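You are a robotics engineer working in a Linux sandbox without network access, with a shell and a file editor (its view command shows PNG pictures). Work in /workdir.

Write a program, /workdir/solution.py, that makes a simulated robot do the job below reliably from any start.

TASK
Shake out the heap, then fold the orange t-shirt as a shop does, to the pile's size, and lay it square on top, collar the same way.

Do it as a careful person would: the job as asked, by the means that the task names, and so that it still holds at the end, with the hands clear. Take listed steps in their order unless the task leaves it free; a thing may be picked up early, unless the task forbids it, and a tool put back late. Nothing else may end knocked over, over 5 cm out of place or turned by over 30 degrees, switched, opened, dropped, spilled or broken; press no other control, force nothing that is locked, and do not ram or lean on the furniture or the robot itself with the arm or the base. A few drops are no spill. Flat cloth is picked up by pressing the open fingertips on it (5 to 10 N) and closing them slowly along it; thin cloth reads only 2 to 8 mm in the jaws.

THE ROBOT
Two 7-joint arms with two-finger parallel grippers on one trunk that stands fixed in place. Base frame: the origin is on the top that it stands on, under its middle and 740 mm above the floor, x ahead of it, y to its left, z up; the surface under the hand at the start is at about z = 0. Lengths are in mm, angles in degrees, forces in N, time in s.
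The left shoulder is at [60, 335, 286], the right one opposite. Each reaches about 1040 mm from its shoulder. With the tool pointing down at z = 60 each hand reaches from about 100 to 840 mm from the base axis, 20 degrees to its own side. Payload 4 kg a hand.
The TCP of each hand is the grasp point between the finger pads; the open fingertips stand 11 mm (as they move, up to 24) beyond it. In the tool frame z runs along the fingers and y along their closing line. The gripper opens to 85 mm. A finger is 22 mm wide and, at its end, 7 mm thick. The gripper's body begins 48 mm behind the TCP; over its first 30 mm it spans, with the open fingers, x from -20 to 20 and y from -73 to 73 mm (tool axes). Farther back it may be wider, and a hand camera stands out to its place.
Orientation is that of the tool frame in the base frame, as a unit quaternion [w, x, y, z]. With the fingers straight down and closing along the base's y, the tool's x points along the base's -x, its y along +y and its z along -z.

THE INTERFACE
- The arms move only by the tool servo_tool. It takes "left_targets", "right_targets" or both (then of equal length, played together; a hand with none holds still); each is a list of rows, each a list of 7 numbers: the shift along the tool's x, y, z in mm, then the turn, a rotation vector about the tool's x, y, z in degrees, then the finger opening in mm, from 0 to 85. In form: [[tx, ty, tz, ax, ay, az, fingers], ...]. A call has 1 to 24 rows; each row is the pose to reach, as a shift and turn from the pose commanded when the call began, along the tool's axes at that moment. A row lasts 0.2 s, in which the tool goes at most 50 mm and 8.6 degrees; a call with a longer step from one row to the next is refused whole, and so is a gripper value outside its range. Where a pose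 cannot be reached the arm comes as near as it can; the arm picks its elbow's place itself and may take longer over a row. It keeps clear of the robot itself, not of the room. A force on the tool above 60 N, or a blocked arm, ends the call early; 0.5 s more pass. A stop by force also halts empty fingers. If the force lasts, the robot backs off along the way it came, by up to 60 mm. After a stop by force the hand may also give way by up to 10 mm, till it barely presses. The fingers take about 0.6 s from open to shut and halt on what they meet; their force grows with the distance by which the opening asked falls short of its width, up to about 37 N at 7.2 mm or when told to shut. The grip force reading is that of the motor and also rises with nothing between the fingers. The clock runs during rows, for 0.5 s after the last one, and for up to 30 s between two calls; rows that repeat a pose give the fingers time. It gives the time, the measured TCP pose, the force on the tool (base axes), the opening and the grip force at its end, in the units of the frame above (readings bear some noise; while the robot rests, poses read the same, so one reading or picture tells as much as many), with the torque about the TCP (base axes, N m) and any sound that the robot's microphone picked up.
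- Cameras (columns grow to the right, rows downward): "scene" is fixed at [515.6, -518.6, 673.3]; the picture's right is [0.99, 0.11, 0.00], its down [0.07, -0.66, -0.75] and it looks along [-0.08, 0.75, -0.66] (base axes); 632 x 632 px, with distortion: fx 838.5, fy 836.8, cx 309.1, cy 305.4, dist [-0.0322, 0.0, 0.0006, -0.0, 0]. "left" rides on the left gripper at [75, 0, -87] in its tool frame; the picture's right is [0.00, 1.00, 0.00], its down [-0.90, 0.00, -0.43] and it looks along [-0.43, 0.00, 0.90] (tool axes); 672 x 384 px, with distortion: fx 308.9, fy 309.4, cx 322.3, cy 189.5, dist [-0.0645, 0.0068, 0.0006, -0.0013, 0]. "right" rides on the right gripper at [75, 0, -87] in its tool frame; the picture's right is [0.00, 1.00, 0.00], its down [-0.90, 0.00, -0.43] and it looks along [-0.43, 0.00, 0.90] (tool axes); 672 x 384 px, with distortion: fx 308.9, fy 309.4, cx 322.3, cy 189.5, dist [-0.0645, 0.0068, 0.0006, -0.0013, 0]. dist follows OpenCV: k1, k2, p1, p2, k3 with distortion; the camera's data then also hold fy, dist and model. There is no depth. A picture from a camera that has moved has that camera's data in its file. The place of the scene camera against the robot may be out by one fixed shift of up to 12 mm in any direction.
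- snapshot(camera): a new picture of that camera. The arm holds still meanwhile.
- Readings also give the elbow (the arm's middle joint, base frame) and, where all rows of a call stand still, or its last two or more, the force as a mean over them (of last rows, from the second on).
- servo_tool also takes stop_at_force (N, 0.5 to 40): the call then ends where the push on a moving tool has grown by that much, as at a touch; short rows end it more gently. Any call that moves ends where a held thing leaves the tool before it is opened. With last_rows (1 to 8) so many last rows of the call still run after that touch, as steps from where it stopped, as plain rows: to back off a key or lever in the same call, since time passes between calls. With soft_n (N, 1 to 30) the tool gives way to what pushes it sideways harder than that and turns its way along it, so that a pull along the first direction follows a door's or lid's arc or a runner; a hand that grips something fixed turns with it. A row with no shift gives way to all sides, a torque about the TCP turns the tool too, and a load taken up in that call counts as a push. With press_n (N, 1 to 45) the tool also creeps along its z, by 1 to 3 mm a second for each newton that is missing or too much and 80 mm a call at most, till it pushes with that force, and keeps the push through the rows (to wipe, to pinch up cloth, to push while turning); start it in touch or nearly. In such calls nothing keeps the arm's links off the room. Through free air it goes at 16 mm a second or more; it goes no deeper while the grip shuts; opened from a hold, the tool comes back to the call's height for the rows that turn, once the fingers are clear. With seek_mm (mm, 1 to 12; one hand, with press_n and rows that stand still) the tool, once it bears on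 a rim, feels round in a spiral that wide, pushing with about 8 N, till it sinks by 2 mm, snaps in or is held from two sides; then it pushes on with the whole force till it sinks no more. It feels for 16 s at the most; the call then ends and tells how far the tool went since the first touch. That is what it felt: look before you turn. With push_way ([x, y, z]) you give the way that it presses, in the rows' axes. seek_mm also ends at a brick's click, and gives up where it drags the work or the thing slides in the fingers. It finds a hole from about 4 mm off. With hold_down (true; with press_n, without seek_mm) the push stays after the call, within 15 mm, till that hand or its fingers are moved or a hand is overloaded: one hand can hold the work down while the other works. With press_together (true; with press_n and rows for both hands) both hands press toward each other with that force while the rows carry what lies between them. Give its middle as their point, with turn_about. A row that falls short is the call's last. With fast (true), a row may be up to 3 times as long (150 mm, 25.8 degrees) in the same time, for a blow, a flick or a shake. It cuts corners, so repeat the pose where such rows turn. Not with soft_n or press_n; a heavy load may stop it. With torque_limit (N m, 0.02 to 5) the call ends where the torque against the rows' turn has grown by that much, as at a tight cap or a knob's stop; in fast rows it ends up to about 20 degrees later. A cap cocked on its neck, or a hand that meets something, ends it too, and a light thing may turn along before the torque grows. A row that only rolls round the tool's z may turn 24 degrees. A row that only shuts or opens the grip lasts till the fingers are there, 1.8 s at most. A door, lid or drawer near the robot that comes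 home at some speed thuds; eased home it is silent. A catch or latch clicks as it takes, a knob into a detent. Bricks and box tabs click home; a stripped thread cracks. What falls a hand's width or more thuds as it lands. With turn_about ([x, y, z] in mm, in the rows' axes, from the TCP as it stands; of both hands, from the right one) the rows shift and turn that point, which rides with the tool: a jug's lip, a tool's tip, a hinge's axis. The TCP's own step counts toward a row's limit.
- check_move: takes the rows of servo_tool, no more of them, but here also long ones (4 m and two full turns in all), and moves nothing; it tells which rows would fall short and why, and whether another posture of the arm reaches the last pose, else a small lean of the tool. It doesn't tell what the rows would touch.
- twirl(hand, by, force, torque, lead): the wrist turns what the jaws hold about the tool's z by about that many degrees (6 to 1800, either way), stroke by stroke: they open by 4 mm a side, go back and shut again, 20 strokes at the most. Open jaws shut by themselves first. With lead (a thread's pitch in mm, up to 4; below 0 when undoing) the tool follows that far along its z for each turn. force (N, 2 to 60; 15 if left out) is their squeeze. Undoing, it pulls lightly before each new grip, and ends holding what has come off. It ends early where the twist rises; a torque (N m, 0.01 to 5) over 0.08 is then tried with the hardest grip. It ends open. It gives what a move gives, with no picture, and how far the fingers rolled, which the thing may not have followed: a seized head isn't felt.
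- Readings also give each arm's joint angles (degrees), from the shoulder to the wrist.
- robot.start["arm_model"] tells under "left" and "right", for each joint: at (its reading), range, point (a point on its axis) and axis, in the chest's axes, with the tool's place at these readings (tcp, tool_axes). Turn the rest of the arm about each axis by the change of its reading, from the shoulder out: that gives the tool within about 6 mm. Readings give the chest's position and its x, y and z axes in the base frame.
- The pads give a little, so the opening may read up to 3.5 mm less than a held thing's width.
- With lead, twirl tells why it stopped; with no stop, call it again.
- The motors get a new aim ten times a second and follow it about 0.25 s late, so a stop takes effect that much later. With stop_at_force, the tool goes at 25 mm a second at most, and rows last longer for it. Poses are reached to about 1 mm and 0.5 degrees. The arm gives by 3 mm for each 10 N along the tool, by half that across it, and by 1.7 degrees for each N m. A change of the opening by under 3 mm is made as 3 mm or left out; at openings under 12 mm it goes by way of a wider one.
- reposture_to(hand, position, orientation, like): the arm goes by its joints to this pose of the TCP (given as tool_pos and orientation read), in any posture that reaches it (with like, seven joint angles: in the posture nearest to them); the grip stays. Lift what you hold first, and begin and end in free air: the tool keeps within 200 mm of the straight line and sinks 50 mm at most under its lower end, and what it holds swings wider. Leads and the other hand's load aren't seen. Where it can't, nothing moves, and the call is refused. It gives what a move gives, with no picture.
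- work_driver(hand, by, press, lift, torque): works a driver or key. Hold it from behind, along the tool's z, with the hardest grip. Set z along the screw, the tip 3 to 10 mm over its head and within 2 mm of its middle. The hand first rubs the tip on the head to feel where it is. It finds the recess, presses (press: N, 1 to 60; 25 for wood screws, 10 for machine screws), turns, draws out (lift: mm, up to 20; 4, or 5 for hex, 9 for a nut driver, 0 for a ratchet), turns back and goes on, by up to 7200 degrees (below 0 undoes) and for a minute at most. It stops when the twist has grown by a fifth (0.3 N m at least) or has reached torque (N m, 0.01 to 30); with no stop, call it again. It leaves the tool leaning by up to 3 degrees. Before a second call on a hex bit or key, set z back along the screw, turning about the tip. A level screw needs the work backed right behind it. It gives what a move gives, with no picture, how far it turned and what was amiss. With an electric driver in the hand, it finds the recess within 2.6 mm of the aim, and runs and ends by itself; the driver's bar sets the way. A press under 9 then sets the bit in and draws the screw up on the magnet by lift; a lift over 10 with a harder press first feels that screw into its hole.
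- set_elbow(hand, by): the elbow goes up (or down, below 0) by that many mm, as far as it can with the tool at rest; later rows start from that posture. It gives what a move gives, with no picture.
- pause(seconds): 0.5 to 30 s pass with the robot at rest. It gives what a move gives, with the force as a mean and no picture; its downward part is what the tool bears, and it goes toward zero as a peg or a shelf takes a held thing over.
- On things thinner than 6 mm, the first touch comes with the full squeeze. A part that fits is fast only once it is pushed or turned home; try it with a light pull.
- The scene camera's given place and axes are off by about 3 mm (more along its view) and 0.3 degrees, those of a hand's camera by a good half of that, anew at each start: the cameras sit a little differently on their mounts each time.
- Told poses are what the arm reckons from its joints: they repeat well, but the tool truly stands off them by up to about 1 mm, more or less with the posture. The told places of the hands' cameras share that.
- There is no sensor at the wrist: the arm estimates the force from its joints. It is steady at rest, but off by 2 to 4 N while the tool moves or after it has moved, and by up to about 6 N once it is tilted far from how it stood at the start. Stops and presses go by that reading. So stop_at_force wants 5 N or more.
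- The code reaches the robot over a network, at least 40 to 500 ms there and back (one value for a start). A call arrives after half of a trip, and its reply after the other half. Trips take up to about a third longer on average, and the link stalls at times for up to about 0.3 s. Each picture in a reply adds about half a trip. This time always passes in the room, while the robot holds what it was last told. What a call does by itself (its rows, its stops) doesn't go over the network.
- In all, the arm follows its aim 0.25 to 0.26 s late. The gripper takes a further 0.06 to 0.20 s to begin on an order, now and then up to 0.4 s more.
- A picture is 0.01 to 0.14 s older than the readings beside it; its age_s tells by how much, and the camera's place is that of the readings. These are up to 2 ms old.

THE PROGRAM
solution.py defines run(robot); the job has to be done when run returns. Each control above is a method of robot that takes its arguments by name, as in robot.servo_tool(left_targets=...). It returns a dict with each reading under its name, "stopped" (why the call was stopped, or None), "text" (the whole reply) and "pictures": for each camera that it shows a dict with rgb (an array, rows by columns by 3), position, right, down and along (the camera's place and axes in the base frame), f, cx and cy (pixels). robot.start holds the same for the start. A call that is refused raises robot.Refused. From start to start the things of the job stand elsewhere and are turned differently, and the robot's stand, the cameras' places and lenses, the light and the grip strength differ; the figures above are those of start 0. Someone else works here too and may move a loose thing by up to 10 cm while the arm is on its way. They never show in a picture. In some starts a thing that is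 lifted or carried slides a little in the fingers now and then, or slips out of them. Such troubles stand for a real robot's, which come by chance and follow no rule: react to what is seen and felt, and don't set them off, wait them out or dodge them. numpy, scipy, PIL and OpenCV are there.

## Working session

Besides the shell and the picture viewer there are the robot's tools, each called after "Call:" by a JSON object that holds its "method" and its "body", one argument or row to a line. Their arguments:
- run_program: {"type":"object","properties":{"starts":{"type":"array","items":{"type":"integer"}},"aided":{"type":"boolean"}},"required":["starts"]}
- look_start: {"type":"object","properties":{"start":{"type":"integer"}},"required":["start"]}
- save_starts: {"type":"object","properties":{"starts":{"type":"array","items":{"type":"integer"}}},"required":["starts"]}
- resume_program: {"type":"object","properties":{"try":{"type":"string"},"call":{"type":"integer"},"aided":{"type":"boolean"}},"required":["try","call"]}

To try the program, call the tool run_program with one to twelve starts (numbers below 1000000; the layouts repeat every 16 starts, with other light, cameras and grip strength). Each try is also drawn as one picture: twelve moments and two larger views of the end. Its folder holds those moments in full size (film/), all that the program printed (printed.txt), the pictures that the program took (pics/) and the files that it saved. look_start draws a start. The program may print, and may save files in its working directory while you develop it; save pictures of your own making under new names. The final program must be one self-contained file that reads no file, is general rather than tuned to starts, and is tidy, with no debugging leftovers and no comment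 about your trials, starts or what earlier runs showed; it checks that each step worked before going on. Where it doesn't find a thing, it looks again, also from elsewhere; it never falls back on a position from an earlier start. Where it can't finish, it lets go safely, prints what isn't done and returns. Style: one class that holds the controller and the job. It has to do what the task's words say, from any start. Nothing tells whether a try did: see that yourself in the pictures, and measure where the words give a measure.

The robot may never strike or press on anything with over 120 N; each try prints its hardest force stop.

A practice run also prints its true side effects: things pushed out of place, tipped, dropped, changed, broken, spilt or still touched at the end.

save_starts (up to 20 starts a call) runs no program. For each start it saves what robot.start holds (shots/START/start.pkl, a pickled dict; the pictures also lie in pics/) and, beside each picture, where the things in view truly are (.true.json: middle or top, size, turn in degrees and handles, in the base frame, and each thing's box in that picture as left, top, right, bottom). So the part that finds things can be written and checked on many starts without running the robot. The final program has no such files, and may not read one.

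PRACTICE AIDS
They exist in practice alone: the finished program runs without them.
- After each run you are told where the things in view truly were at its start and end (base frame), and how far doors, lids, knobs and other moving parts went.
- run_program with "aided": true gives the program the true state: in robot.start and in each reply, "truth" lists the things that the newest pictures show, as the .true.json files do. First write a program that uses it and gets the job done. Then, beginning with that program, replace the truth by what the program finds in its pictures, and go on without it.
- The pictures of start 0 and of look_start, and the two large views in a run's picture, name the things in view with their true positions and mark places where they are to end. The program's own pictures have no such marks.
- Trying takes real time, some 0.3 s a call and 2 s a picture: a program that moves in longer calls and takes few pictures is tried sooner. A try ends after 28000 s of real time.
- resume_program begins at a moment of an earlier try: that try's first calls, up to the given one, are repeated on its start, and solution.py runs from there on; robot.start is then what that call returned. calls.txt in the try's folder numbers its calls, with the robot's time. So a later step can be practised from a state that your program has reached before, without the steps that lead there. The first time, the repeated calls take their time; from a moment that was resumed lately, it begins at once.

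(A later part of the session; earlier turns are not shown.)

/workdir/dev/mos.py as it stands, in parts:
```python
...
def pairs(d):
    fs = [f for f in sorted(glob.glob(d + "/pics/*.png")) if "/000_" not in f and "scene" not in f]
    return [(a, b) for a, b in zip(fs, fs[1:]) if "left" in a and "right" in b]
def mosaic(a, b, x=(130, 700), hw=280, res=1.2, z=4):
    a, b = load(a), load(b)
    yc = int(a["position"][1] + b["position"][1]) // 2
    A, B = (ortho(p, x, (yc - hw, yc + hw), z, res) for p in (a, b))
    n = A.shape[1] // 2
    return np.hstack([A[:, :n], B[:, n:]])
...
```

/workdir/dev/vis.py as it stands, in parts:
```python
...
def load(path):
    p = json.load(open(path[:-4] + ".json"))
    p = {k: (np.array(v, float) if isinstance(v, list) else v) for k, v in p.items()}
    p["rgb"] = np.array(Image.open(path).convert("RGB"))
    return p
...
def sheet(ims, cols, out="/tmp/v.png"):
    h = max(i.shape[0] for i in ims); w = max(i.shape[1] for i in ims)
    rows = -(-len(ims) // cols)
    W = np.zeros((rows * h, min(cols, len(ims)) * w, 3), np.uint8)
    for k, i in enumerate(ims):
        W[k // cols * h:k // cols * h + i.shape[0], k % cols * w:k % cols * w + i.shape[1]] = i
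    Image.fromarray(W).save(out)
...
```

```bash
cd /workdir; cat dev/e6.py; cat dev/kin.py; cat dev/vis.py; cat dev/mos.py; cat dev/mk.sh dev/stops.sh
```

```text
STARTS = [0, 1, 3, 4, 5, 14, 15, 2, 6, 11, 12, 17]
def run(robot):
    b = Base(robot); k = STARTS.index(startno())
    t = things(robot.start, "orange t-shirt")[0]
    yel = max(o["centre"] for o in things(robot.start, "yellow plug"))
    pile = max(things(robot.start, "folded orange t-shirt"), key=lambda o: o["centre"][2])
    wall, yc = yel[0] + 255, yel[1] - 268
    def both(x, w, z, yaw, lx=0, ly=0, g=0, dy=0): return {h: P(x, yc + dy + SIDE[h] * w, z, SIDE[h] * yaw, lx, SIDE[h] * ly, g) for h in HANDS}
    def look(x, z, tag):
        b.via(b.rel(z=170), both(x, 150, 450, 90, ly=-10, g=85), fast=True, step=90); b.log("look " + tag, True)
        return shirt_mask([b.snap("left"), b.snap("right")], z, (x, yc))
    R, L = np.array(t["own_corners"][2][:2]), np.array(t["own_corners"][3][:2])
    u = (L - R) / np.linalg.norm(L - R); v = np.array([u[1], -u[0]])
    a = np.degrees(np.arctan2(v[1], v[0])) - 22.7
    rot = lambda d: Rot.from_euler("z", a, degrees=True).apply([*d, 0])[:2]
    L = L + rot([15, 0]); R = R + rot([7, 10])
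    ST = (0.45,)
    b.pinch({"left": P(*L, 0, -10 + a, w=36), "right": P(*R, 0, min(15, 35 + a), lx=10, w=36)}, hover=130, steps=ST)
    x = wall - 300
    b.via(b.rel(dz=20), b.rel(dz=150), both(x, 175, 400, 0, dy=-20)); b.log("up")
    b.via(*[both(x, 180, z, 0, dy=-20) for z in (460, 380, 460, 380, 380)], fast=True, step=140); b.log("shaken")
    b.via(both(wall - 430, 185, 330, 0, dy=-20), both(wall - 420, 185, 290, 0, dy=-20), both(wall - 150, 185, 50, 0, dy=-20), both(wall - 120, 185, 25, 0, dy=-20)); b.log("laid")
    b.via(b.rel(w=45), b.rel(w=45, dz=15), b.rel(w=70, dz=60))
    pts = look(380, 4, "first")
    L, R = np.array(b.truth["own_corners"][0][:2]), np.array(b.truth["own_corners"][1][:2])
    u = (L - R) / np.linalg.norm(L - R); v = np.array([u[1], -u[0]]); a = np.degrees(np.arctan2(v[1], v[0]))
    w, ins, dep, yaw = [(30, 16, 10, 90), (30, 10, 25, 0), (30, 13, 13, 45)][k % 3]
    # yaw 0: across the side edge; yaw 135: along the corner's bisector
    yaw = 135 if yaw == 45 else yaw
    b.pinch({"left": P(*(L - u * ins + v * dep), 0, yaw + a, w=w), "right": P(*(R + u * ins + v * dep), 0, -yaw + a, w=w)}, steps=ST, z0=1)
    hw = 154 - ins - {90: 2, 0: 8, 135: 6}[yaw]
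    b.via(b.rel(dz=20), both(380, hw, 250, yaw), both(330, hw, 470, yaw)); b.log("up")
    b.via(*[both(330, hw, z, yaw) for z in (440, 495, 440, 495, 495)], fast=True, step=140); b.log("shaken")
    e = min(wall - 70, 640)
    b.via(both(e - 385, hw, 470, yaw), both(e - 385, hw, 425, yaw), both(e - 370, hw, 385, yaw), both(e - 20, hw, 50, yaw), both(e, hw, 22, yaw), step=35); b.log("laid")
    b.via(b.rel(w=35), b.rel(w=35, dz=15), b.rel(w=35, dz=60, dx=-10))
    pts = look(e - 210, 4, "flat")
    o, a, W = body(pts); A = axes(a); q = (pts - o) @ A.T; Ln = -q[:, 0].min()
    say("body", o.round(), round(a, 1), round(W), round(Ln))
    def at(h, s, t, z, yaw, ls=0, lt=0, w=0):
        S = SIDE[h]; return P(*(o + np.array([s, S * t]) @ A), z, S * yaw + a, *(np.array([ls, S * lt]) @ A), w)
    F = 97
    def flap(h, s, t, s2, yaw, yaw2, roll, zend=14, high=0.75):
        r = t - F; out = []
        n = 9 if r > 90 else 6
        for th in np.linspace(0, np.pi, n + 1)[1:]:
            f = th / np.pi
            out.append({h: at(h, s + (s2 - s) * f, F + r * np.cos(th), 2 + zend * f + high * r * np.sin(th), yaw + (yaw2 - yaw) * f, 0, roll * f)})
        e = out[-1][h]; d = -rot_of(e).apply([0, 0, 1.])
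        out += [{h: mod(e, w=26)}, {h: mod(e, w=26, dx=25 * d[0], dy=25 * d[1], dz=25 * d[2])}, {h: mod(e, w=26, dx=30 * d[0], dy=30 * d[1], z=90)}, {h: at(h, s, 190, 110, yaw, w=30)}]
        return out
    roll = [0, 25][k // 6]
    mode = ["cuff", "pit"][k % 2]
    G = {}
    for h in HANDS:
        r = q * [1, SIDE[h]]
        if mode == "cuff":
            sl = r[(r[:, 1] > W / 2 + 8) & (r[:, 0] < -180)]
            s = sl[:, 0].mean() if len(sl) else -290
            t = r[np.abs(r[:, 0] - s) < 4, 1].max() - 10
            G[h] = (s, t)
        else:
            G[h] = (-212, W / 2 - 10)
    b.via({h: at(h, *G[h], 200, 0, w=30) for h in HANDS}, fast=True, step=90)
    b.pinch({h: at(h, *G[h], 0, 0, w=30) for h in HANDS}, steps=ST, z0=1)
    for h in HANDS:
        b.via(*flap(h, *G[h], G[h][0], 0, 0, roll * (0.4 if mode == "cuff" and h == "left" else 1)), step=35); b.log("flap " + h, True)
    look(e - 210, 10, "sleeves")
    G = {h: (-45, W / 2 - 10) for h in HANDS}
    b.via({h: at(h, *G[h], 200, 0, w=30) for h in HANDS}, fast=True, step=90)
    if min(np.linalg.norm(np.subtract(b.truth["own_corners"][0], b.truth["own_corners"][1])), 999) > 200:
        G = {h: (-45, abs(((np.array(b.truth["own_corners"][i][:2]) - o) @ A.T)[1]) - 12) for i, h in enumerate(HANDS)}
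        b.pinch({h: at(h, *G[h], 0, 0, w=36) for h in HANDS}, steps=ST, z0=1)
        for h in HANDS:
            b.via(*flap(h, -45, W / 2 - 10, -45, 0, 0, roll * (0.4 if h == "left" else 1)), step=35); b.log("flap " + h, True)
    pts = look(e - 210, 10, "strip")
    o, a, W = body(pts, 30, 360); A = axes(a); q = (pts - o) @ A.T; Ln = -q[:, 0].min()
    say("strip", o.round(), round(a, 1), round(W), round(Ln))
    crease = -Ln + 229 + 6
    end_edge = (k // 2) % 2 == 0
    G = {}
    for h in HANDS:
        r = q * [1, SIDE[h]]
        edge = r[np.abs(r[:, 0] + Ln - 65) < 10, 1].max()
        if end_edge:
            t = edge - 20; G[h] = (r[np.abs(r[:, 1] - t) < 4, 0].min() + 10, t)
        else:
            G[h] = (-Ln + 55, edge - 11)
    yaw, lt = (70, -12) if end_edge else (0, 0)
    ls = -4.4 if end_edge else 0
    b.via({h: at(h, *G[h], 200, yaw, ls, lt, w=36) for h in HANDS}, fast=True, step=90)
    b.pinch({h: at(h, *G[h], 0, yaw, ls, lt, w=36) for h in HANDS}, steps=ST, z0=3)
    out = []
    for th in np.linspace(0, np.pi, 15)[1:]:
        f = th / np.pi
        out.append({h: at(h, crease - (crease - G[h][0]) * np.cos(th), G[h][1], 3 + 28 * f + 0.7 * (crease - G[h][0]) * np.sin(th), yaw, ls, lt) for h in HANDS})
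    b.via(*out); b.log("half", True)
    b.via(b.rel(w=30), b.rel(w=30, dz=20), b.rel(w=30, dz=60))
    pts = look(e - 130, 14, "packet")
    o, a, W = body(pts, 50, 190); A = axes(a); q = (pts - o) @ A.T; Ln = -q[:, 0].min()
    say("packet", o.round(), round(a, 1), round(W), round(Ln))
    d = [35, 60, 90][(k // 4)]
    G = {h: (-Ln + d, (q * [1, SIDE[h]])[np.abs(q[:, 0] + Ln - d) < 10, 1].max() - 16) for h in HANDS}
    b.via({h: at(h, *G[h], 200, 180, w=46) for h in HANDS}, fast=True, step=90)
    b.pinch({h: at(h, *G[h], 0, 180, w=46) for h in HANDS}, steps=(0.5,), z0=5)
    hw = (G["left"][1] + G["right"][1]) / 2
    b.via(*[{h: at(h, -Ln + d + s, G[h][1], z, 180, ls) for h in HANDS} for s, z, ls in ((0, 30, 0), (30, 120, 5), (60, 285 - d, 15))], step=35); b.log("hang", True)
    b.snap("scene", "left")
    a = pile["yaw"] + 90; A = axes(a); o = np.array(pile["centre"][:2])
    s = -Ln / 2 + d; far = Ln / 2
    b.via(*[{h: at(h, s_, hw, z, 180, ls, -15 if h == "left" and o[1] < -400 else 0) for h in HANDS} for s_, z, ls in ((far, 285 - d, 15), (far - 5, 255 - d, 15), (s + 25, 85, 0), (s, 50, -10))], step=35); b.log("placed", True)
    b.via(b.rel(w=40), b.rel(w=40, dz=20), b.rel(w=40, dz=70))
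    b.via({"left": P(400, 100, 300, 180, w=85), "right": P(o[0] + 70, o[1], 380, -180, lx=10, w=85)}); b.log("end", True)
    b.snap("right")
import pickle, numpy as np
from scipy.spatial.transform import Rotation as Rot
from scipy.optimize import least_squares
from base import ori
M = pickle.load(open('/workdir/shots/0/start.pkl','rb'))['arm_model']
def fk(h, q):
    m = M[h]; R = np.eye(3); t = np.zeros(3); pts = []
    for a, p, ax, qq in zip(m['at'], m['point'], m['axis'], q):
        p = np.array(p); pts.append(R @ p + t + [0,0,286])
        r = Rot.from_rotvec(np.array(ax) * np.radians(qq - a)).as_matrix()
        t = t + R @ (p - r @ p); R = R @ r
    return R @ m['tcp'] + t + [0,0,286], R @ np.array(m['tool_axes']).T, pts
def ik(h, p, r, q0=None):
    q0 = np.array(M[h]['at']) if q0 is None else q0
    def f(q):
        P, R, pts = fk(h, q)
        return np.r_[P - p, 300 * Rot.from_matrix(R @ r.as_matrix().T).as_rotvec(), 0.002 * (q - q0)[:6], 0.003*(710-pts[3][2])]
    rg = np.array(M[h]['range']).T.copy(); rg[:, 6] = [-400, 400]
    s = least_squares(f, q0, bounds=rg)
    return s.x, np.linalg.norm(s.fun[:6])
if __name__ == "__main__":
    for h, p, o in [('left',[300,150,500],(0,0)),('left',[300,150,600],(0,0)),('left',[400,250,550],(0,0)),('left',[400,250,650],(0,30)),('right',[400,-250,550],(0,0)),('right',[611,-141,10],(0,0)),('right',[611,-141,10],(90,0)),('right',[611,-141,10],(-90,0)),('left',[532,48,10],(0,0)),('left',[532,48,10],(90,0)),
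        ('left',[100,100,10],(0,0)),('right',[100,-100,10],(0,0)),('left',[0,100,10],(0,0)),('right',[0,-100,10],(0,0)),('right',[270,-400,50],(0,0)),('left',[350,-400,50],(0,0)),('left',[450,-300,50],(0,0)),('right',[500,350,10],(0,0)),('right',[400,450,10],(0,0)),('left',[400,550,10],(0,0))]:
        q, e = ik(h, np.array(p, float), ori(*o)); print(h, p, o, q.round(), round(e, 1))
import json, glob, sys, numpy as np, cv2
from PIL import Image
def load(path):
    p = json.load(open(path[:-4] + ".json"))
    p = {k: (np.array(v, float) if isinstance(v, list) else v) for k, v in p.items()}
    p["rgb"] = np.array(Image.open(path).convert("RGB"))
    return p
def project(p, P):
    d = np.asarray(P, float) - p["position"]
    z = d @ p["along"]
    zz = np.maximum(z, 1e-3)
    x, y = d @ p["right"] / zz, d @ p["down"] / zz
    k1, k2, p1, p2, k3 = p["dist"]
    r2 = x * x + y * y
    bad = (z < 1) | (r2 > 3)
    r2 = np.minimum(r2, 3)
    s = 1 + k1 * r2 + k2 * r2 ** 2 + k3 * r2 ** 3
    u = p["f"] * (x * s + 2 * p1 * x * y + p2 * (r2 + 2 * x * x)) + p["cx"]
    v = p["fy"] * (y * s + p1 * (r2 + 2 * y * y) + 2 * p2 * x * y) + p["cy"]
    return np.where(bad, -99, u), np.where(bad, -99, v)
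def ortho(p, x=(-100, 760), y=(-600, 500), z=3, res=1.5, grid=True):
    X, Y = np.meshgrid(np.arange(x[1], x[0], -res), np.arange(y[1], y[0], -res), indexing="ij")
    u, v = project(p, np.stack([X, Y, np.full_like(X, z)], -1))
    im = cv2.remap(p["rgb"], u.astype(np.float32), v.astype(np.float32), cv2.INTER_CUBIC)
    if grid:
        for gx in range(int(np.ceil(x[0] / 100)) * 100, x[1], 100):
            r = int((x[1] - gx) / res)
            cv2.putText(im, str(gx), (0, r + 4), 0, 0.35, (0, 255, 255))
            for gy in range(int(np.ceil(y[0] / 100)) * 100, y[1], 100):
                c = int((y[1] - gy) / res)
                cv2.drawMarker(im, (c, r), (0, 255, 255), cv2.MARKER_CROSS, 4)
                cv2.putText(im, str(gy), (c - 12, 10), 0, 0.35, (0, 255, 255))
    return im
def sheet(ims, cols, out="/tmp/v.png"):
    h = max(i.shape[0] for i in ims); w = max(i.shape[1] for i in ims)
    rows = -(-len(ims) // cols)
    W = np.zeros((rows * h, min(cols, len(ims)) * w, 3), np.uint8)
    for k, i in enumerate(ims):
        W[k // cols * h:k // cols * h + i.shape[0], k % cols * w:k % cols * w + i.shape[1]] = i
    Image.fromarray(W).save(out)
if __name__ == "__main__":
    import argparse
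    a = argparse.ArgumentParser()
    a.add_argument("run"); a.add_argument("sel", nargs="*"); a.add_argument("-c", type=int, default=3); a.add_argument("-r", type=float, default=2.0)
    a.add_argument("-x", type=int, nargs=2, default=(-50, 740)); a.add_argument("-y", type=int, nargs=2, default=(-450, 450)); a.add_argument("-z", type=float, default=3); a.add_argument("-w", type=int, default=450)
    a = a.parse_args()
    d = sorted(glob.glob(f"/workdir/runs/{a.run}*"))[-1]
    ims = []
    for s in a.sel:
        o = s.startswith("o")
        for f in sorted(glob.glob(f"{d}/pics/{s.lstrip('o')}*.png")):
            if "/000_" in f and "000" not in s: continue
            p = load(f)
            im = ortho(p, a.x, a.y, a.z, a.r) if o else cv2.resize(p["rgb"], None, fx=a.w / p["rgb"].shape[1], fy=a.w / p["rgb"].shape[1], interpolation=cv2.INTER_AREA)
            cv2.putText(im, f.split("/")[-1][:-4], (30, im.shape[0] - 6), 0, 0.5, (255, 255, 0))
            ims.append(im)
    sheet(ims, a.c)
"""mos.py RUN k : mosaics of the k-th (from the end if negative) left/right pair of each start of a run"""
from vis import *
def pairs(d):
    fs = [f for f in sorted(glob.glob(d + "/pics/*.png")) if "/000_" not in f and "scene" not in f]
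    return [(a, b) for a, b in zip(fs, fs[1:]) if "left" in a and "right" in b]
def mosaic(a, b, x=(130, 700), hw=280, res=1.2, z=4):
    a, b = load(a), load(b)
    yc = int(a["position"][1] + b["position"][1]) // 2
    A, B = (ortho(p, x, (yc - hw, yc + hw), z, res) for p in (a, b))
    n = A.shape[1] // 2
    return np.hstack([A[:, :n], B[:, n:]])
if __name__ == "__main__":
    ims = []
    for d in sorted(glob.glob(f"/workdir/runs/{sys.argv[1]}*")):
        for k in sys.argv[2].split(","):
            im = mosaic(*pairs(d)[int(k)])
            cv2.putText(im, d.split("_")[-1], (40, im.shape[0] - 6), 0, 0.5, (255, 255, 0)); ims.append(im)
    sheet(ims, int(sys.argv[3]) if len(sys.argv) > 3 else 4)
#!/bin/bash
cat /workdir/dev/base.py "$@" > /workdir/solution.py
grep -H STOP /workdir/runs/$1*/log.txt | sed -E 's/F\[[^]]*\] //g; s/hand out of reach, approached as far as the arm can//g; s/.workdir.runs.//; s/.log.txt//; s/\(1 is at the shoulder\)//g; s/; the commanded pose is now the measured one//' | cut -c1-330
```

```bash
cd /workdir; python3 - <<'E'
import pickle, numpy as np
s=pickle.load(open('shots/0/start.pkl','rb'))
print(s.keys())
import pprint
for h in ('left','right'):
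    print(h)
    for k,v in s['arm_model'][h].items(): print(' ',k,v)
print({k:(v if k!='rgb' else v.shape) for k,v in s['pictures']['left'].items()})
for i in range(16):
    s=pickle.load(open(f'shots/{i}/start.pkl','rb'))
    print(i, s['left_tool_pos'], s['right_tool_pos'], s['left_joint angles'], s['right_joint angles'], s['chest position'], s['left_orientation'])
E
cat shots/0/pics/*scene.true.json | head -c 3500
```

```text
dict_keys(['stopped', 'text', 'clock', 'left_tool_pos', 'left_orientation', 'left_ft_force', 'left_moment', 'left_width', 'left_grasp_force', 'left_joint angles', 'left_elbow', 'right_tool_pos', 'right_orientation', 'right_ft_force', 'right_moment', 'right_width', 'right_grasp_force', 'right_joint angles', 'right_elbow', 'chest position', 'chest axes', 'pictures', 'arm_model'])
left
  at [-3.37, 18.82, -40.79, 83.13, 12.28, 82.55, 142.51]
  range [[-175.0, 175.0], [-126.0, 126.0], [-175.0, 175.0], [2.0, 145.0], [-175.0, 175.0], [-117.0, 117.0], [-175.0, 175.0]]
  point [[60.0, 330.0, -128.3], [59.7, 335.4, 0.0], [127.1, 345.7, 199.2], [191.2, 344.7, 399.6], [351.5, 213.8, 374.0], [434.8, 149.8, 360.3], [434.7, 149.6, 192.9]]
  axis [[0.0, 0.0, -1.0], [-0.0588, 0.9983, 0.0], [0.322, 0.019, 0.9465], [0.5728, 0.7922, -0.2107], [0.7869, -0.6034, -0.1293], [0.6085, 0.7936, 0.0002], [0.0004, -0.0001, -1.0]]
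  slides [False, False, False, False, False, False, False]
  tcp [434.8, 149.6, 50.8]
  tool_axes [[-1.0, -0.0002, -0.0004], [-0.0002, 1.0, -0.0001], [0.0004, -0.0001, -1.0]]
right
  at [-25.96, 32.04, -64.12, 84.71, 28.97, 81.16, 141.02]
  range [[-175.0, 175.0], [-126.0, 126.0], [-175.0, 175.0], [2.0, 145.0], [-175.0, 175.0], [-117.0, 117.0], [-175.0, 175.0]]
  point [[60.0, -330.0, -128.3], [57.6, -334.8, 0.0], [155.2, -389.4, 178.4], [252.4, -433.6, 359.7], [409.2, -299.2, 331.0], [490.4, -233.1, 314.9], [490.6, -233.0, 147.4]]
  axis [[0.0, 0.0, 1.0], [0.4377, 0.8991, 0.0], [-0.477, 0.2322, -0.8477], [-0.4947, 0.7263, 0.4773], [-0.7674, -0.6228, 0.1524], [-0.6304, 0.7763, -0.0015], [-0.002, 0.0004, 1.0]]
  slides [False, False, False, False, False, False, False]
  tcp [490.9, -233.1, 5.4]
  tool_axes [[-1.0, -0.0017, -0.002], [-0.0017, 1.0, -0.0004], [0.002, -0.0004, -1.0]]
{'position': array([359.5, 150.2, 423.9]), 'right': array([-1.2e-03,  1.0e+00,  6.0e-04]), 'down': array([9.021e-01, 8.000e-04, 4.315e-01]), 'along': array([ 0.4315,  0.0011, -0.9021]), 'f': 308.9, 'cx': 322.3, 'cy': 189.5, 'fy': 309.4, 'dist': array([-0.0645,  0.0068,  0.0006, -0.0013,  0.    ]), 'model': 'radial', 'age_s': 0.054, 'rgb': (384, 672, 3)}
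0 [434.7, 149.8, 336.5] [490.9, -232.9, 291.2] [-3.4, 18.8, -40.8, 83.1, 12.3, 82.5, 142.5] [-26.0, 32.0, -64.1, 84.7, 29.0, 81.2, 141.0] [0.0, 0.1, 286.0] [0.0, 0.0, 1.0, 0.0]
1 [424.2, 178.3, 278.1] [418.5, -191.4, 370.3] [-4.3, 16.9, -35.1, 95.3, 10.2, 71.0, 146.9] [-15.0, 14.5, -47.4, 82.9, 10.6, 87.2, 147.9] [-0.0, -0.0, 285.8] [0.0, -0.002, 1.0, 0.0]
2 [461.0, 288.0, 277.4] [427.1, -170.6, 310.9] [-38.0, 27.7, -65.8, 93.5, 26.0, 75.8, 148.1] [-9.3, 18.0, -44.2, 89.7, 12.8, 77.5, 143.7] [-0.2, 0.1, 285.9] [0.001, -0.001, 1.0, 0.0]
3 [400.6, 224.7, 301.3] [424.6, -176.7, 329.8] [-6.3, 9.3, -27.3, 98.6, 4.4, 73.2, 158.1] [-12.2, 17.2, -47.0, 87.7, 12.7, 80.6, 144.4] [0.1, -0.0, 285.9] [0.0, 0.0, 1.0, 0.0]
4 [418.4, 191.4, 335.4] [355.0, -124.1, 369.1] [1.1, 11.7, -24.7, 89.2, 4.9, 80.0, 153.7] [10.6, 7.8, -28.1, 87.7, 3.7, 85.4, 141.2] [0.2, 0.1, 285.9] [0.001, -0.001, 1.0, -0.001]
5 [337.3, 167.2, 359.0] [417.8, -192.2, 346.2] [20.3, 1.6, -10.2, 95.3, 0.3, 83.1, 149.4] [-22.7, 18.0, -59.4, 87.0, 15.5, 83.8, 143.0] [0.2, -0.0, 285.9] [0.0, 0.0, 1.0, 0.0]
6 [439.8, 135.6, 335.5] [480.5, -253.8, 330.3] [5.9, 18.5, -29.9, 81.6, 9.2, 82.3, 144.2] [-33.5, 34.6, -77.8, 81.5, 33.7, 90.0, 138.3] [0.0, 0.1, 285.8] [0.0, -0.001, 1.0, 0.0]
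7 [418.2, 449.2, 298.4] [375.2, -23.2, 340.9] [13.0, 11.6, 38.8, 97.4, -7.5, 73.7, -152.6] [44.0, 17.7, -0.1, 79.0, 0.0, 83.4, 135.9] [0.1, 0.0, 285.8] [0.0, 0.0, 1.0, 0.0]
8 [386.0, 494.2, 369.5] [376.2, -11.5, 370.2] [-0.6, 7.1, 30.6, 88.3, -3.6, 85.6, -148.7] [45.8, 18.6, 1.1, 72.3, -0.4, 89.1, 135.3] [0.1, -0.0, 285.9] [0.0, -0.001, 1.0, 0.0]
9 [463.7, 453.5, 283.0] [376.0, 11.0, 337.8] [25.8, 24.8, 63.3, 92.3, -22.6, 77.0, -139.4] [47.7, 21.2, 1.0, 74.4, -0.3, 84.5, 133.2] [0.1, 0.0, 285.7] [0.0, 0.0, 1.0, 0.0]
10 [456.1, 421.0, 368.6] [371.6, -53.9, 328.1] [6.9, 13.0, 26.3, 81.4, -5.7, 86.9, -160.9] [33.8, 15.1, -10.0, 85.2, 2.6, 79.9, 136.1] [-0.0, -0.2, 285.7] [0.0, 0.0, 1.0, 0.0]
11 [421.2, 184.2, 280.6] [427.7, -169.4, 317.0] [-4.1, 15.8, -33.3, 96.0, 9.0, 71.0, 148.8] [-9.9, 18.2, -45.4, 88.6, 13.1, 78.6, 143.4] [-0.0, 0.1, 286.0] [-0.001, 0.0, 1.0, -0.001]
12 [438.3, 138.6, 346.9] [418.5, -191.1, 335.1] [6.0, 17.8, -29.1, 80.2, 8.6, 84.1, 145.1] [-17.0, 15.9, -50.0, 88.7, 12.2, 81.0, 146.2] [0.1, 0.0, 285.9] [0.0, -0.001, 1.0, 0.0]
13 [493.0, 458.0, 318.0] [366.4, -86.6, 355.3] [22.1, 27.4, 62.4, 81.8, -24.2, 85.1, -140.4] [23.3, 11.9, -19.1, 84.9, 3.9, 83.9, 137.6] [0.0, -0.0, 285.9] [0.001, 0.0, 1.0, 0.0]
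14 [435.8, 147.0, 317.2] [419.5, -188.7, 351.7] [8.2, 16.9, -24.0, 86.1, 7.0, 78.4, 147.5] [-15.4, 15.3, -48.4, 85.8, 11.4, 83.9, 146.9] [-0.1, -0.0, 285.7] [0.0, 0.001, 1.0, 0.0]
15 [416.9, 192.9, 291.1] [440.9, -130.4, 264.7] [-1.0, 13.5, -27.3, 95.8, 6.4, 72.3, 152.4] [2.1, 22.9, -36.5, 90.7, 14.3, 71.1, 138.9] [0.0, -0.1, 285.9] [-0.001, 0.001, 1.0, 0.001]
{"time_s": 0.0, "things": [{"name": "orange t-shirt", "centre": [576.0, -36.0, 32.0], "corners": [[483.0, 28.0, 4.0], [607.0, -160.0, 9.0], [669.0, -93.0, 2.0], [519.0, 72.0, 3.0]], "top_z": 111.0, "own_corners": [[497.0, -29.0, 1.0], [570.0, -32.0, 1.0], [611.0, -141.0, 1.0], [532.0, 48.0, 1.0]], "lies_open": 0.21, "neck": [656.0, -70.0, 5.0], "box": [328, 392, 526, 615]}, {"name": "yellow plug", "centre": [436.0, 276.0, 6.0], "size": [12.0, 12.0, 45.0], "yaw": -179.0, "tilt": 90, "foot_top_z": [0.0, 12.0]}, {"name": "yellow plug", "centre": [394.0, 276.0, 6.0], "size": [12.0, 12.0, 45.0], "yaw": -1.0, "tilt": 90, "foot_top_z": [0.0, 12.0]}, {"name": "blue plug", "centre": [361.0, 276.0, 6.0], "size": [12.0, 12.0, 45.0], "yaw": -179.0, "tilt": 90, "foot_top_z": [0.0, 12.0]}, {"name": "folded orange t-shirt", "centre": [269.0, -360.0, 31.0], "size": [189.0, 229.0, 21.0], "yaw": -57.0, "tilt": 0, "foot_top_z": [21.0, 42.0]}, {"name": "blue plug", "centre": [319.0, 276.0, 6.0], "size": [12.0, 12.0, 45.0], "yaw": -1.0, "tilt": 90, "foot_top_z": [0.0, 12.0]}, {"name": "folded orange t-shirt", "centre": [274.0, -355.0, 10.0], "size": [189.0, 229.0, 21.0], "yaw": -60.0, "tilt": 0, "foot_top_z": [-2.0, 22.0]}, {"name": "black plug", "centre": [286.0, 276.0, 6.0], "size": [12.0, 12.0, 45.0], "yaw": -179.0, "tilt": 90, "foot_top_z": [0.0, 12.0]}, {"name": "yellow lead", "centre": [415.0, 358.0, 3.0], "corners": [[397.0, 400.0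, 2.0], [394.0, 297.0, 6.0], [436.0, 297.0, 6.0], [433.0, 401.0, 2.0]], "top_z": 6.0}, {"name": "blue lead", "centre": [340.0, 358.0, 3.0], "corners": [[322.0, 400.0, 2.0], [319.0, 297.0, 6.0], [361.0, 297.0, 6.0], [358.0, 400.0, 2.0]], "top_z": 6.0}, {"name": "red plug", "centre": [211.0, 276.0, 6.0], "size": [12.0, 12.0, 45.0], "yaw": -179.0, "tilt": 90, "foot_top_z": [0.0, 12.0], "box": [128, 255, 142, 279]}, {"name": "black lead", "centre": [265.0, 358.0, 3.0], "corners": [[247.0, 400.0, 2.0], [244.0, 297.0, 6.0], [286.0, 297.0, 6.0], [283.0, 401.0, 2.0]], "top_z": 6.0}, {"name": "red plug", "centre": [169.0, 276.0, 6.0], "size": [12.0, 12.0, 45.0], "yaw": -1.0, "tilt": 90, "foot_top_z": [0.0, 12.0], "box": [96, 253, 110, 277]}]}
```

View /workdir/start0/pics/000_scene.png

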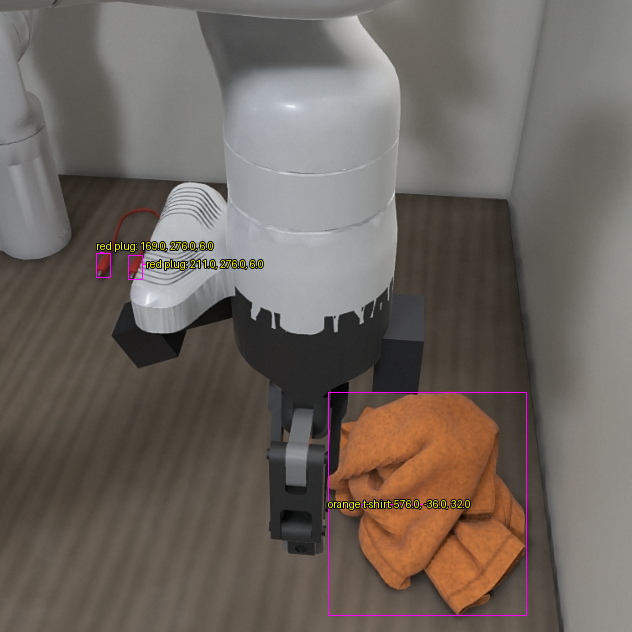

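View /workdir/runs/008_start0/film.png

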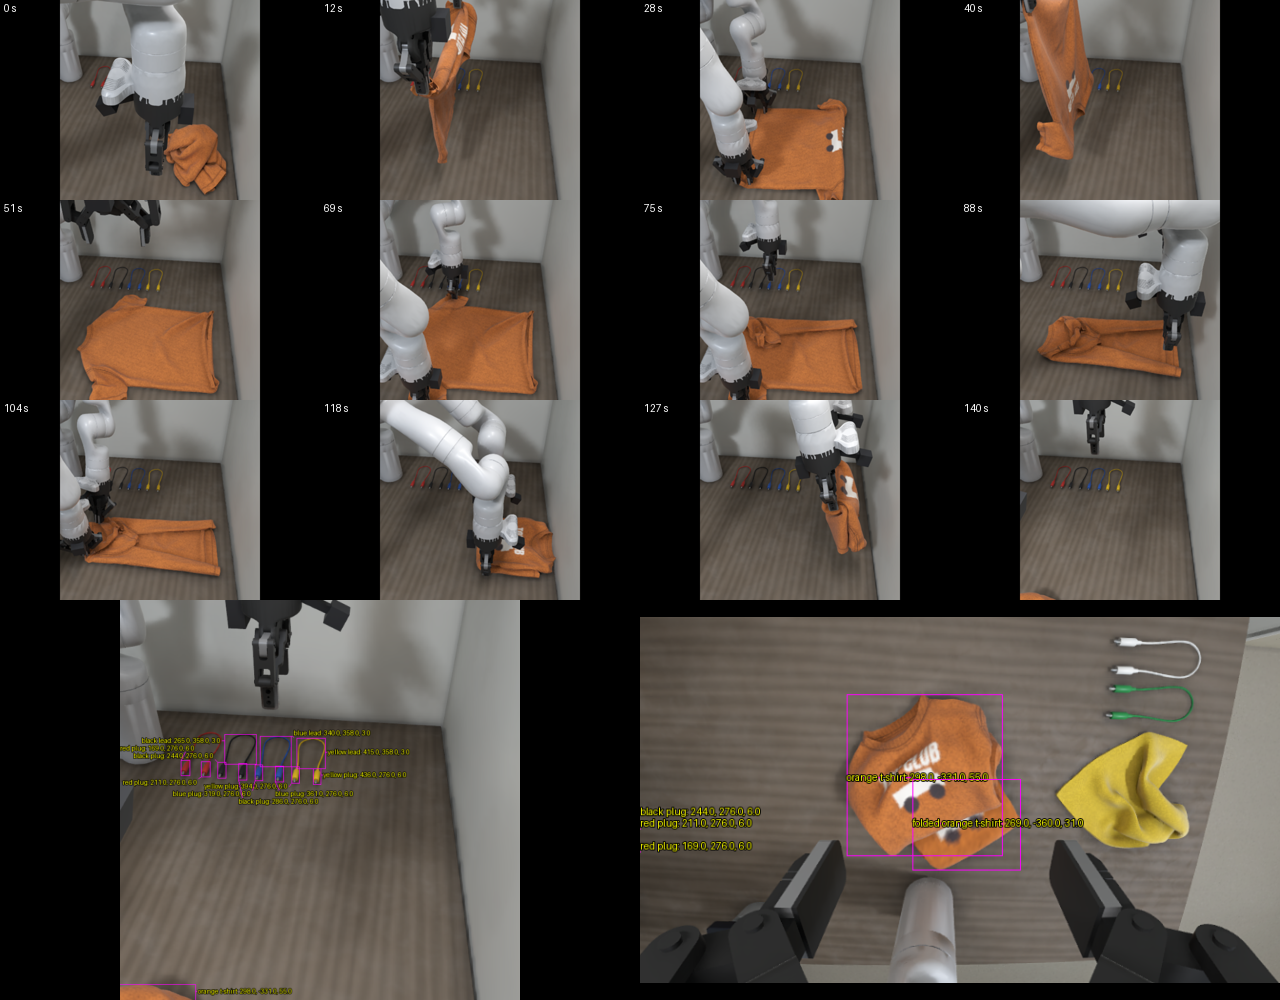

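```bash
cd /workdir/dev; python3 mos.py 008 1 4; cp /tmp/v.png /tmp/a.png; python3 mos.py 008 0 4; cp /tmp/v.png /tmp/b.png; ls ../runs/008_start0/pics
```

```text
000_left.json
000_left.png
000_right.json
000_right.png
000_scene.json
000_scene.png
011_left.json
011_left.png
012_right.json
012_right.png
025_left.json
025_left.png
026_right.json
026_right.png
038_left.json
038_left.png
039_right.json
039_right.png
043_left.json
043_left.png
044_right.json
044_right.png
054_left.json
054_left.png
055_right.json
055_right.png
062_scene.json
062_scene.png
063_left.json
063_left.png
068_right.json
068_right.png
```

View /tmp/b.png

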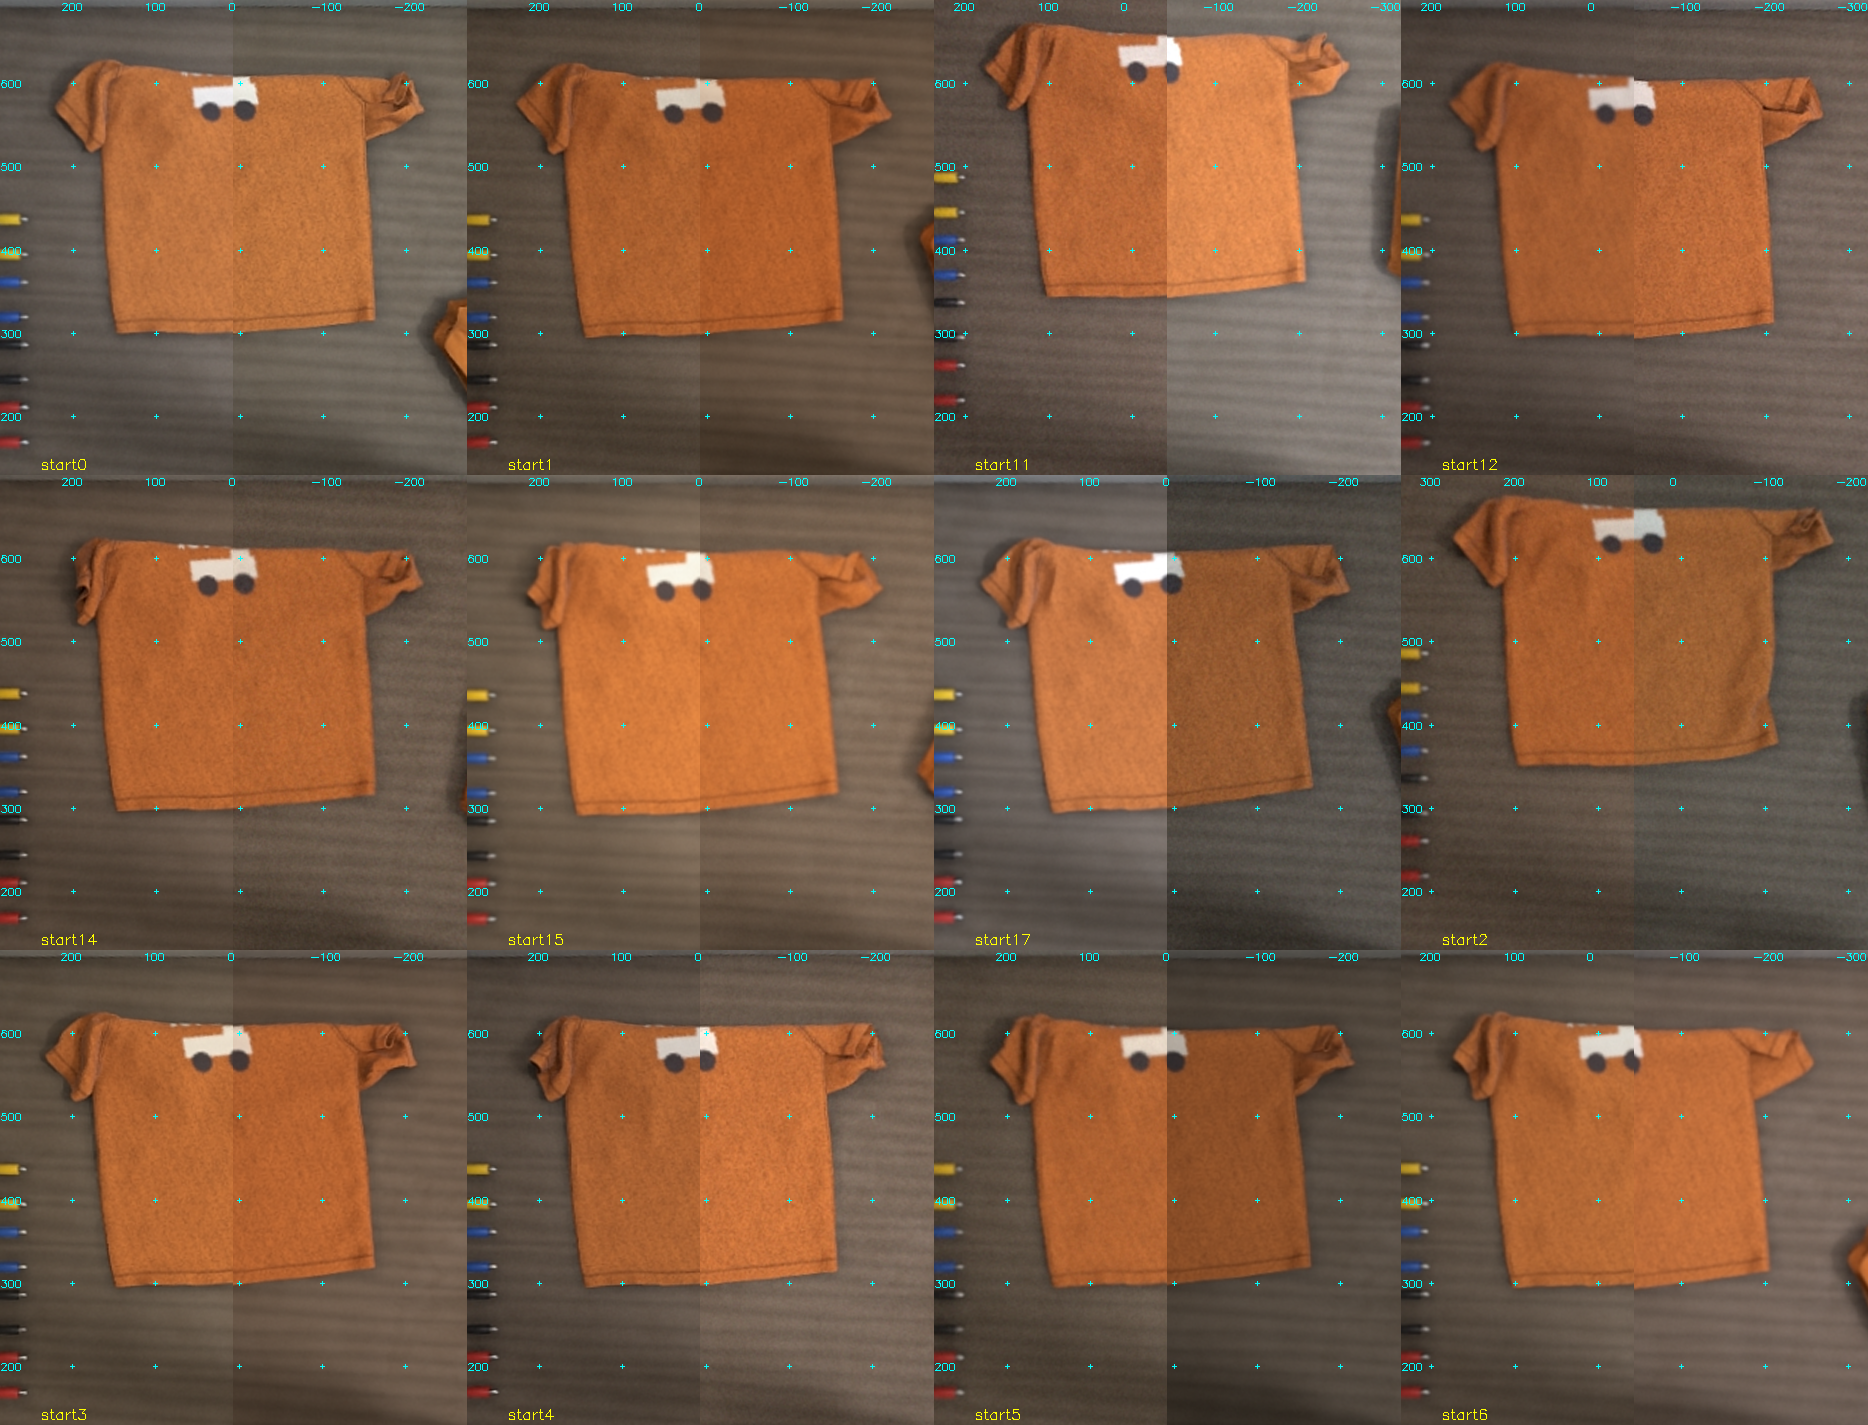

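View /tmp/a.png

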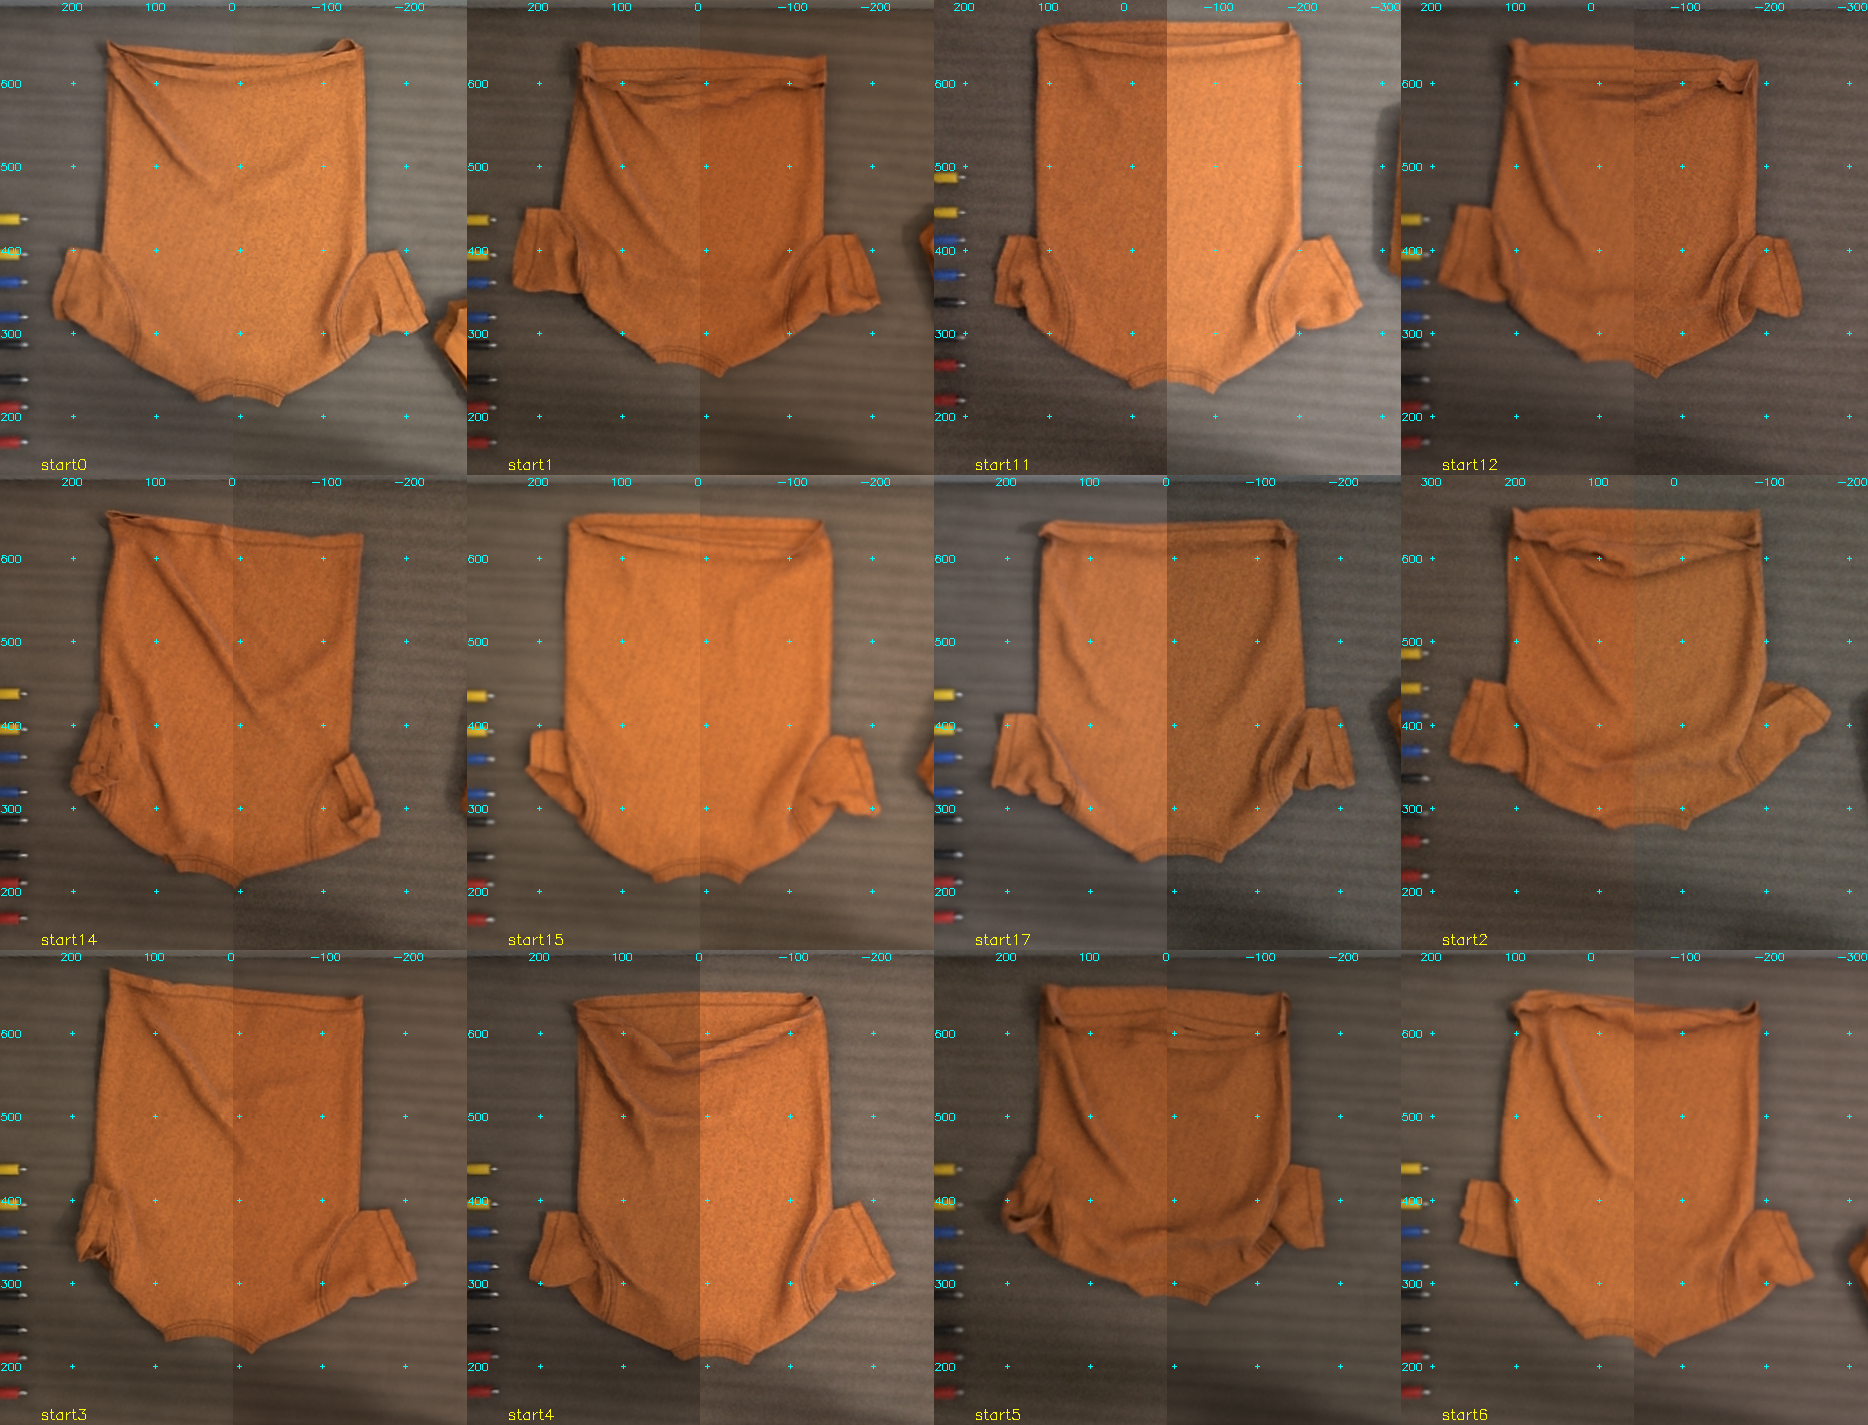

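```bash
cd /workdir/dev; python3 - <<'E'
from mos import *
ims=[]
for d,ks in (("008_start0",(2,3,4)),("008_start11",(2,3,4)),("008_start15",(2,3,4)),("008_start4",(2,3,4))):
    ps=pairs("/workdir/runs/"+d)
    for k in ks:
        if k<len(ps):
            im=mosaic(*ps[k],x=(170,720),hw=200,res=1.2); cv2.putText(im,d,(40,im.shape[0]-6),0,0.5,(255,255,0)); ims.append(im)
sheet(ims,6)
E
grep -h -i "check_move" -r /workdir/runs/*/calls.txt | head -3; grep -n "check_move" /workdir/dev/e*.py | head
```

```text
(no output)
```

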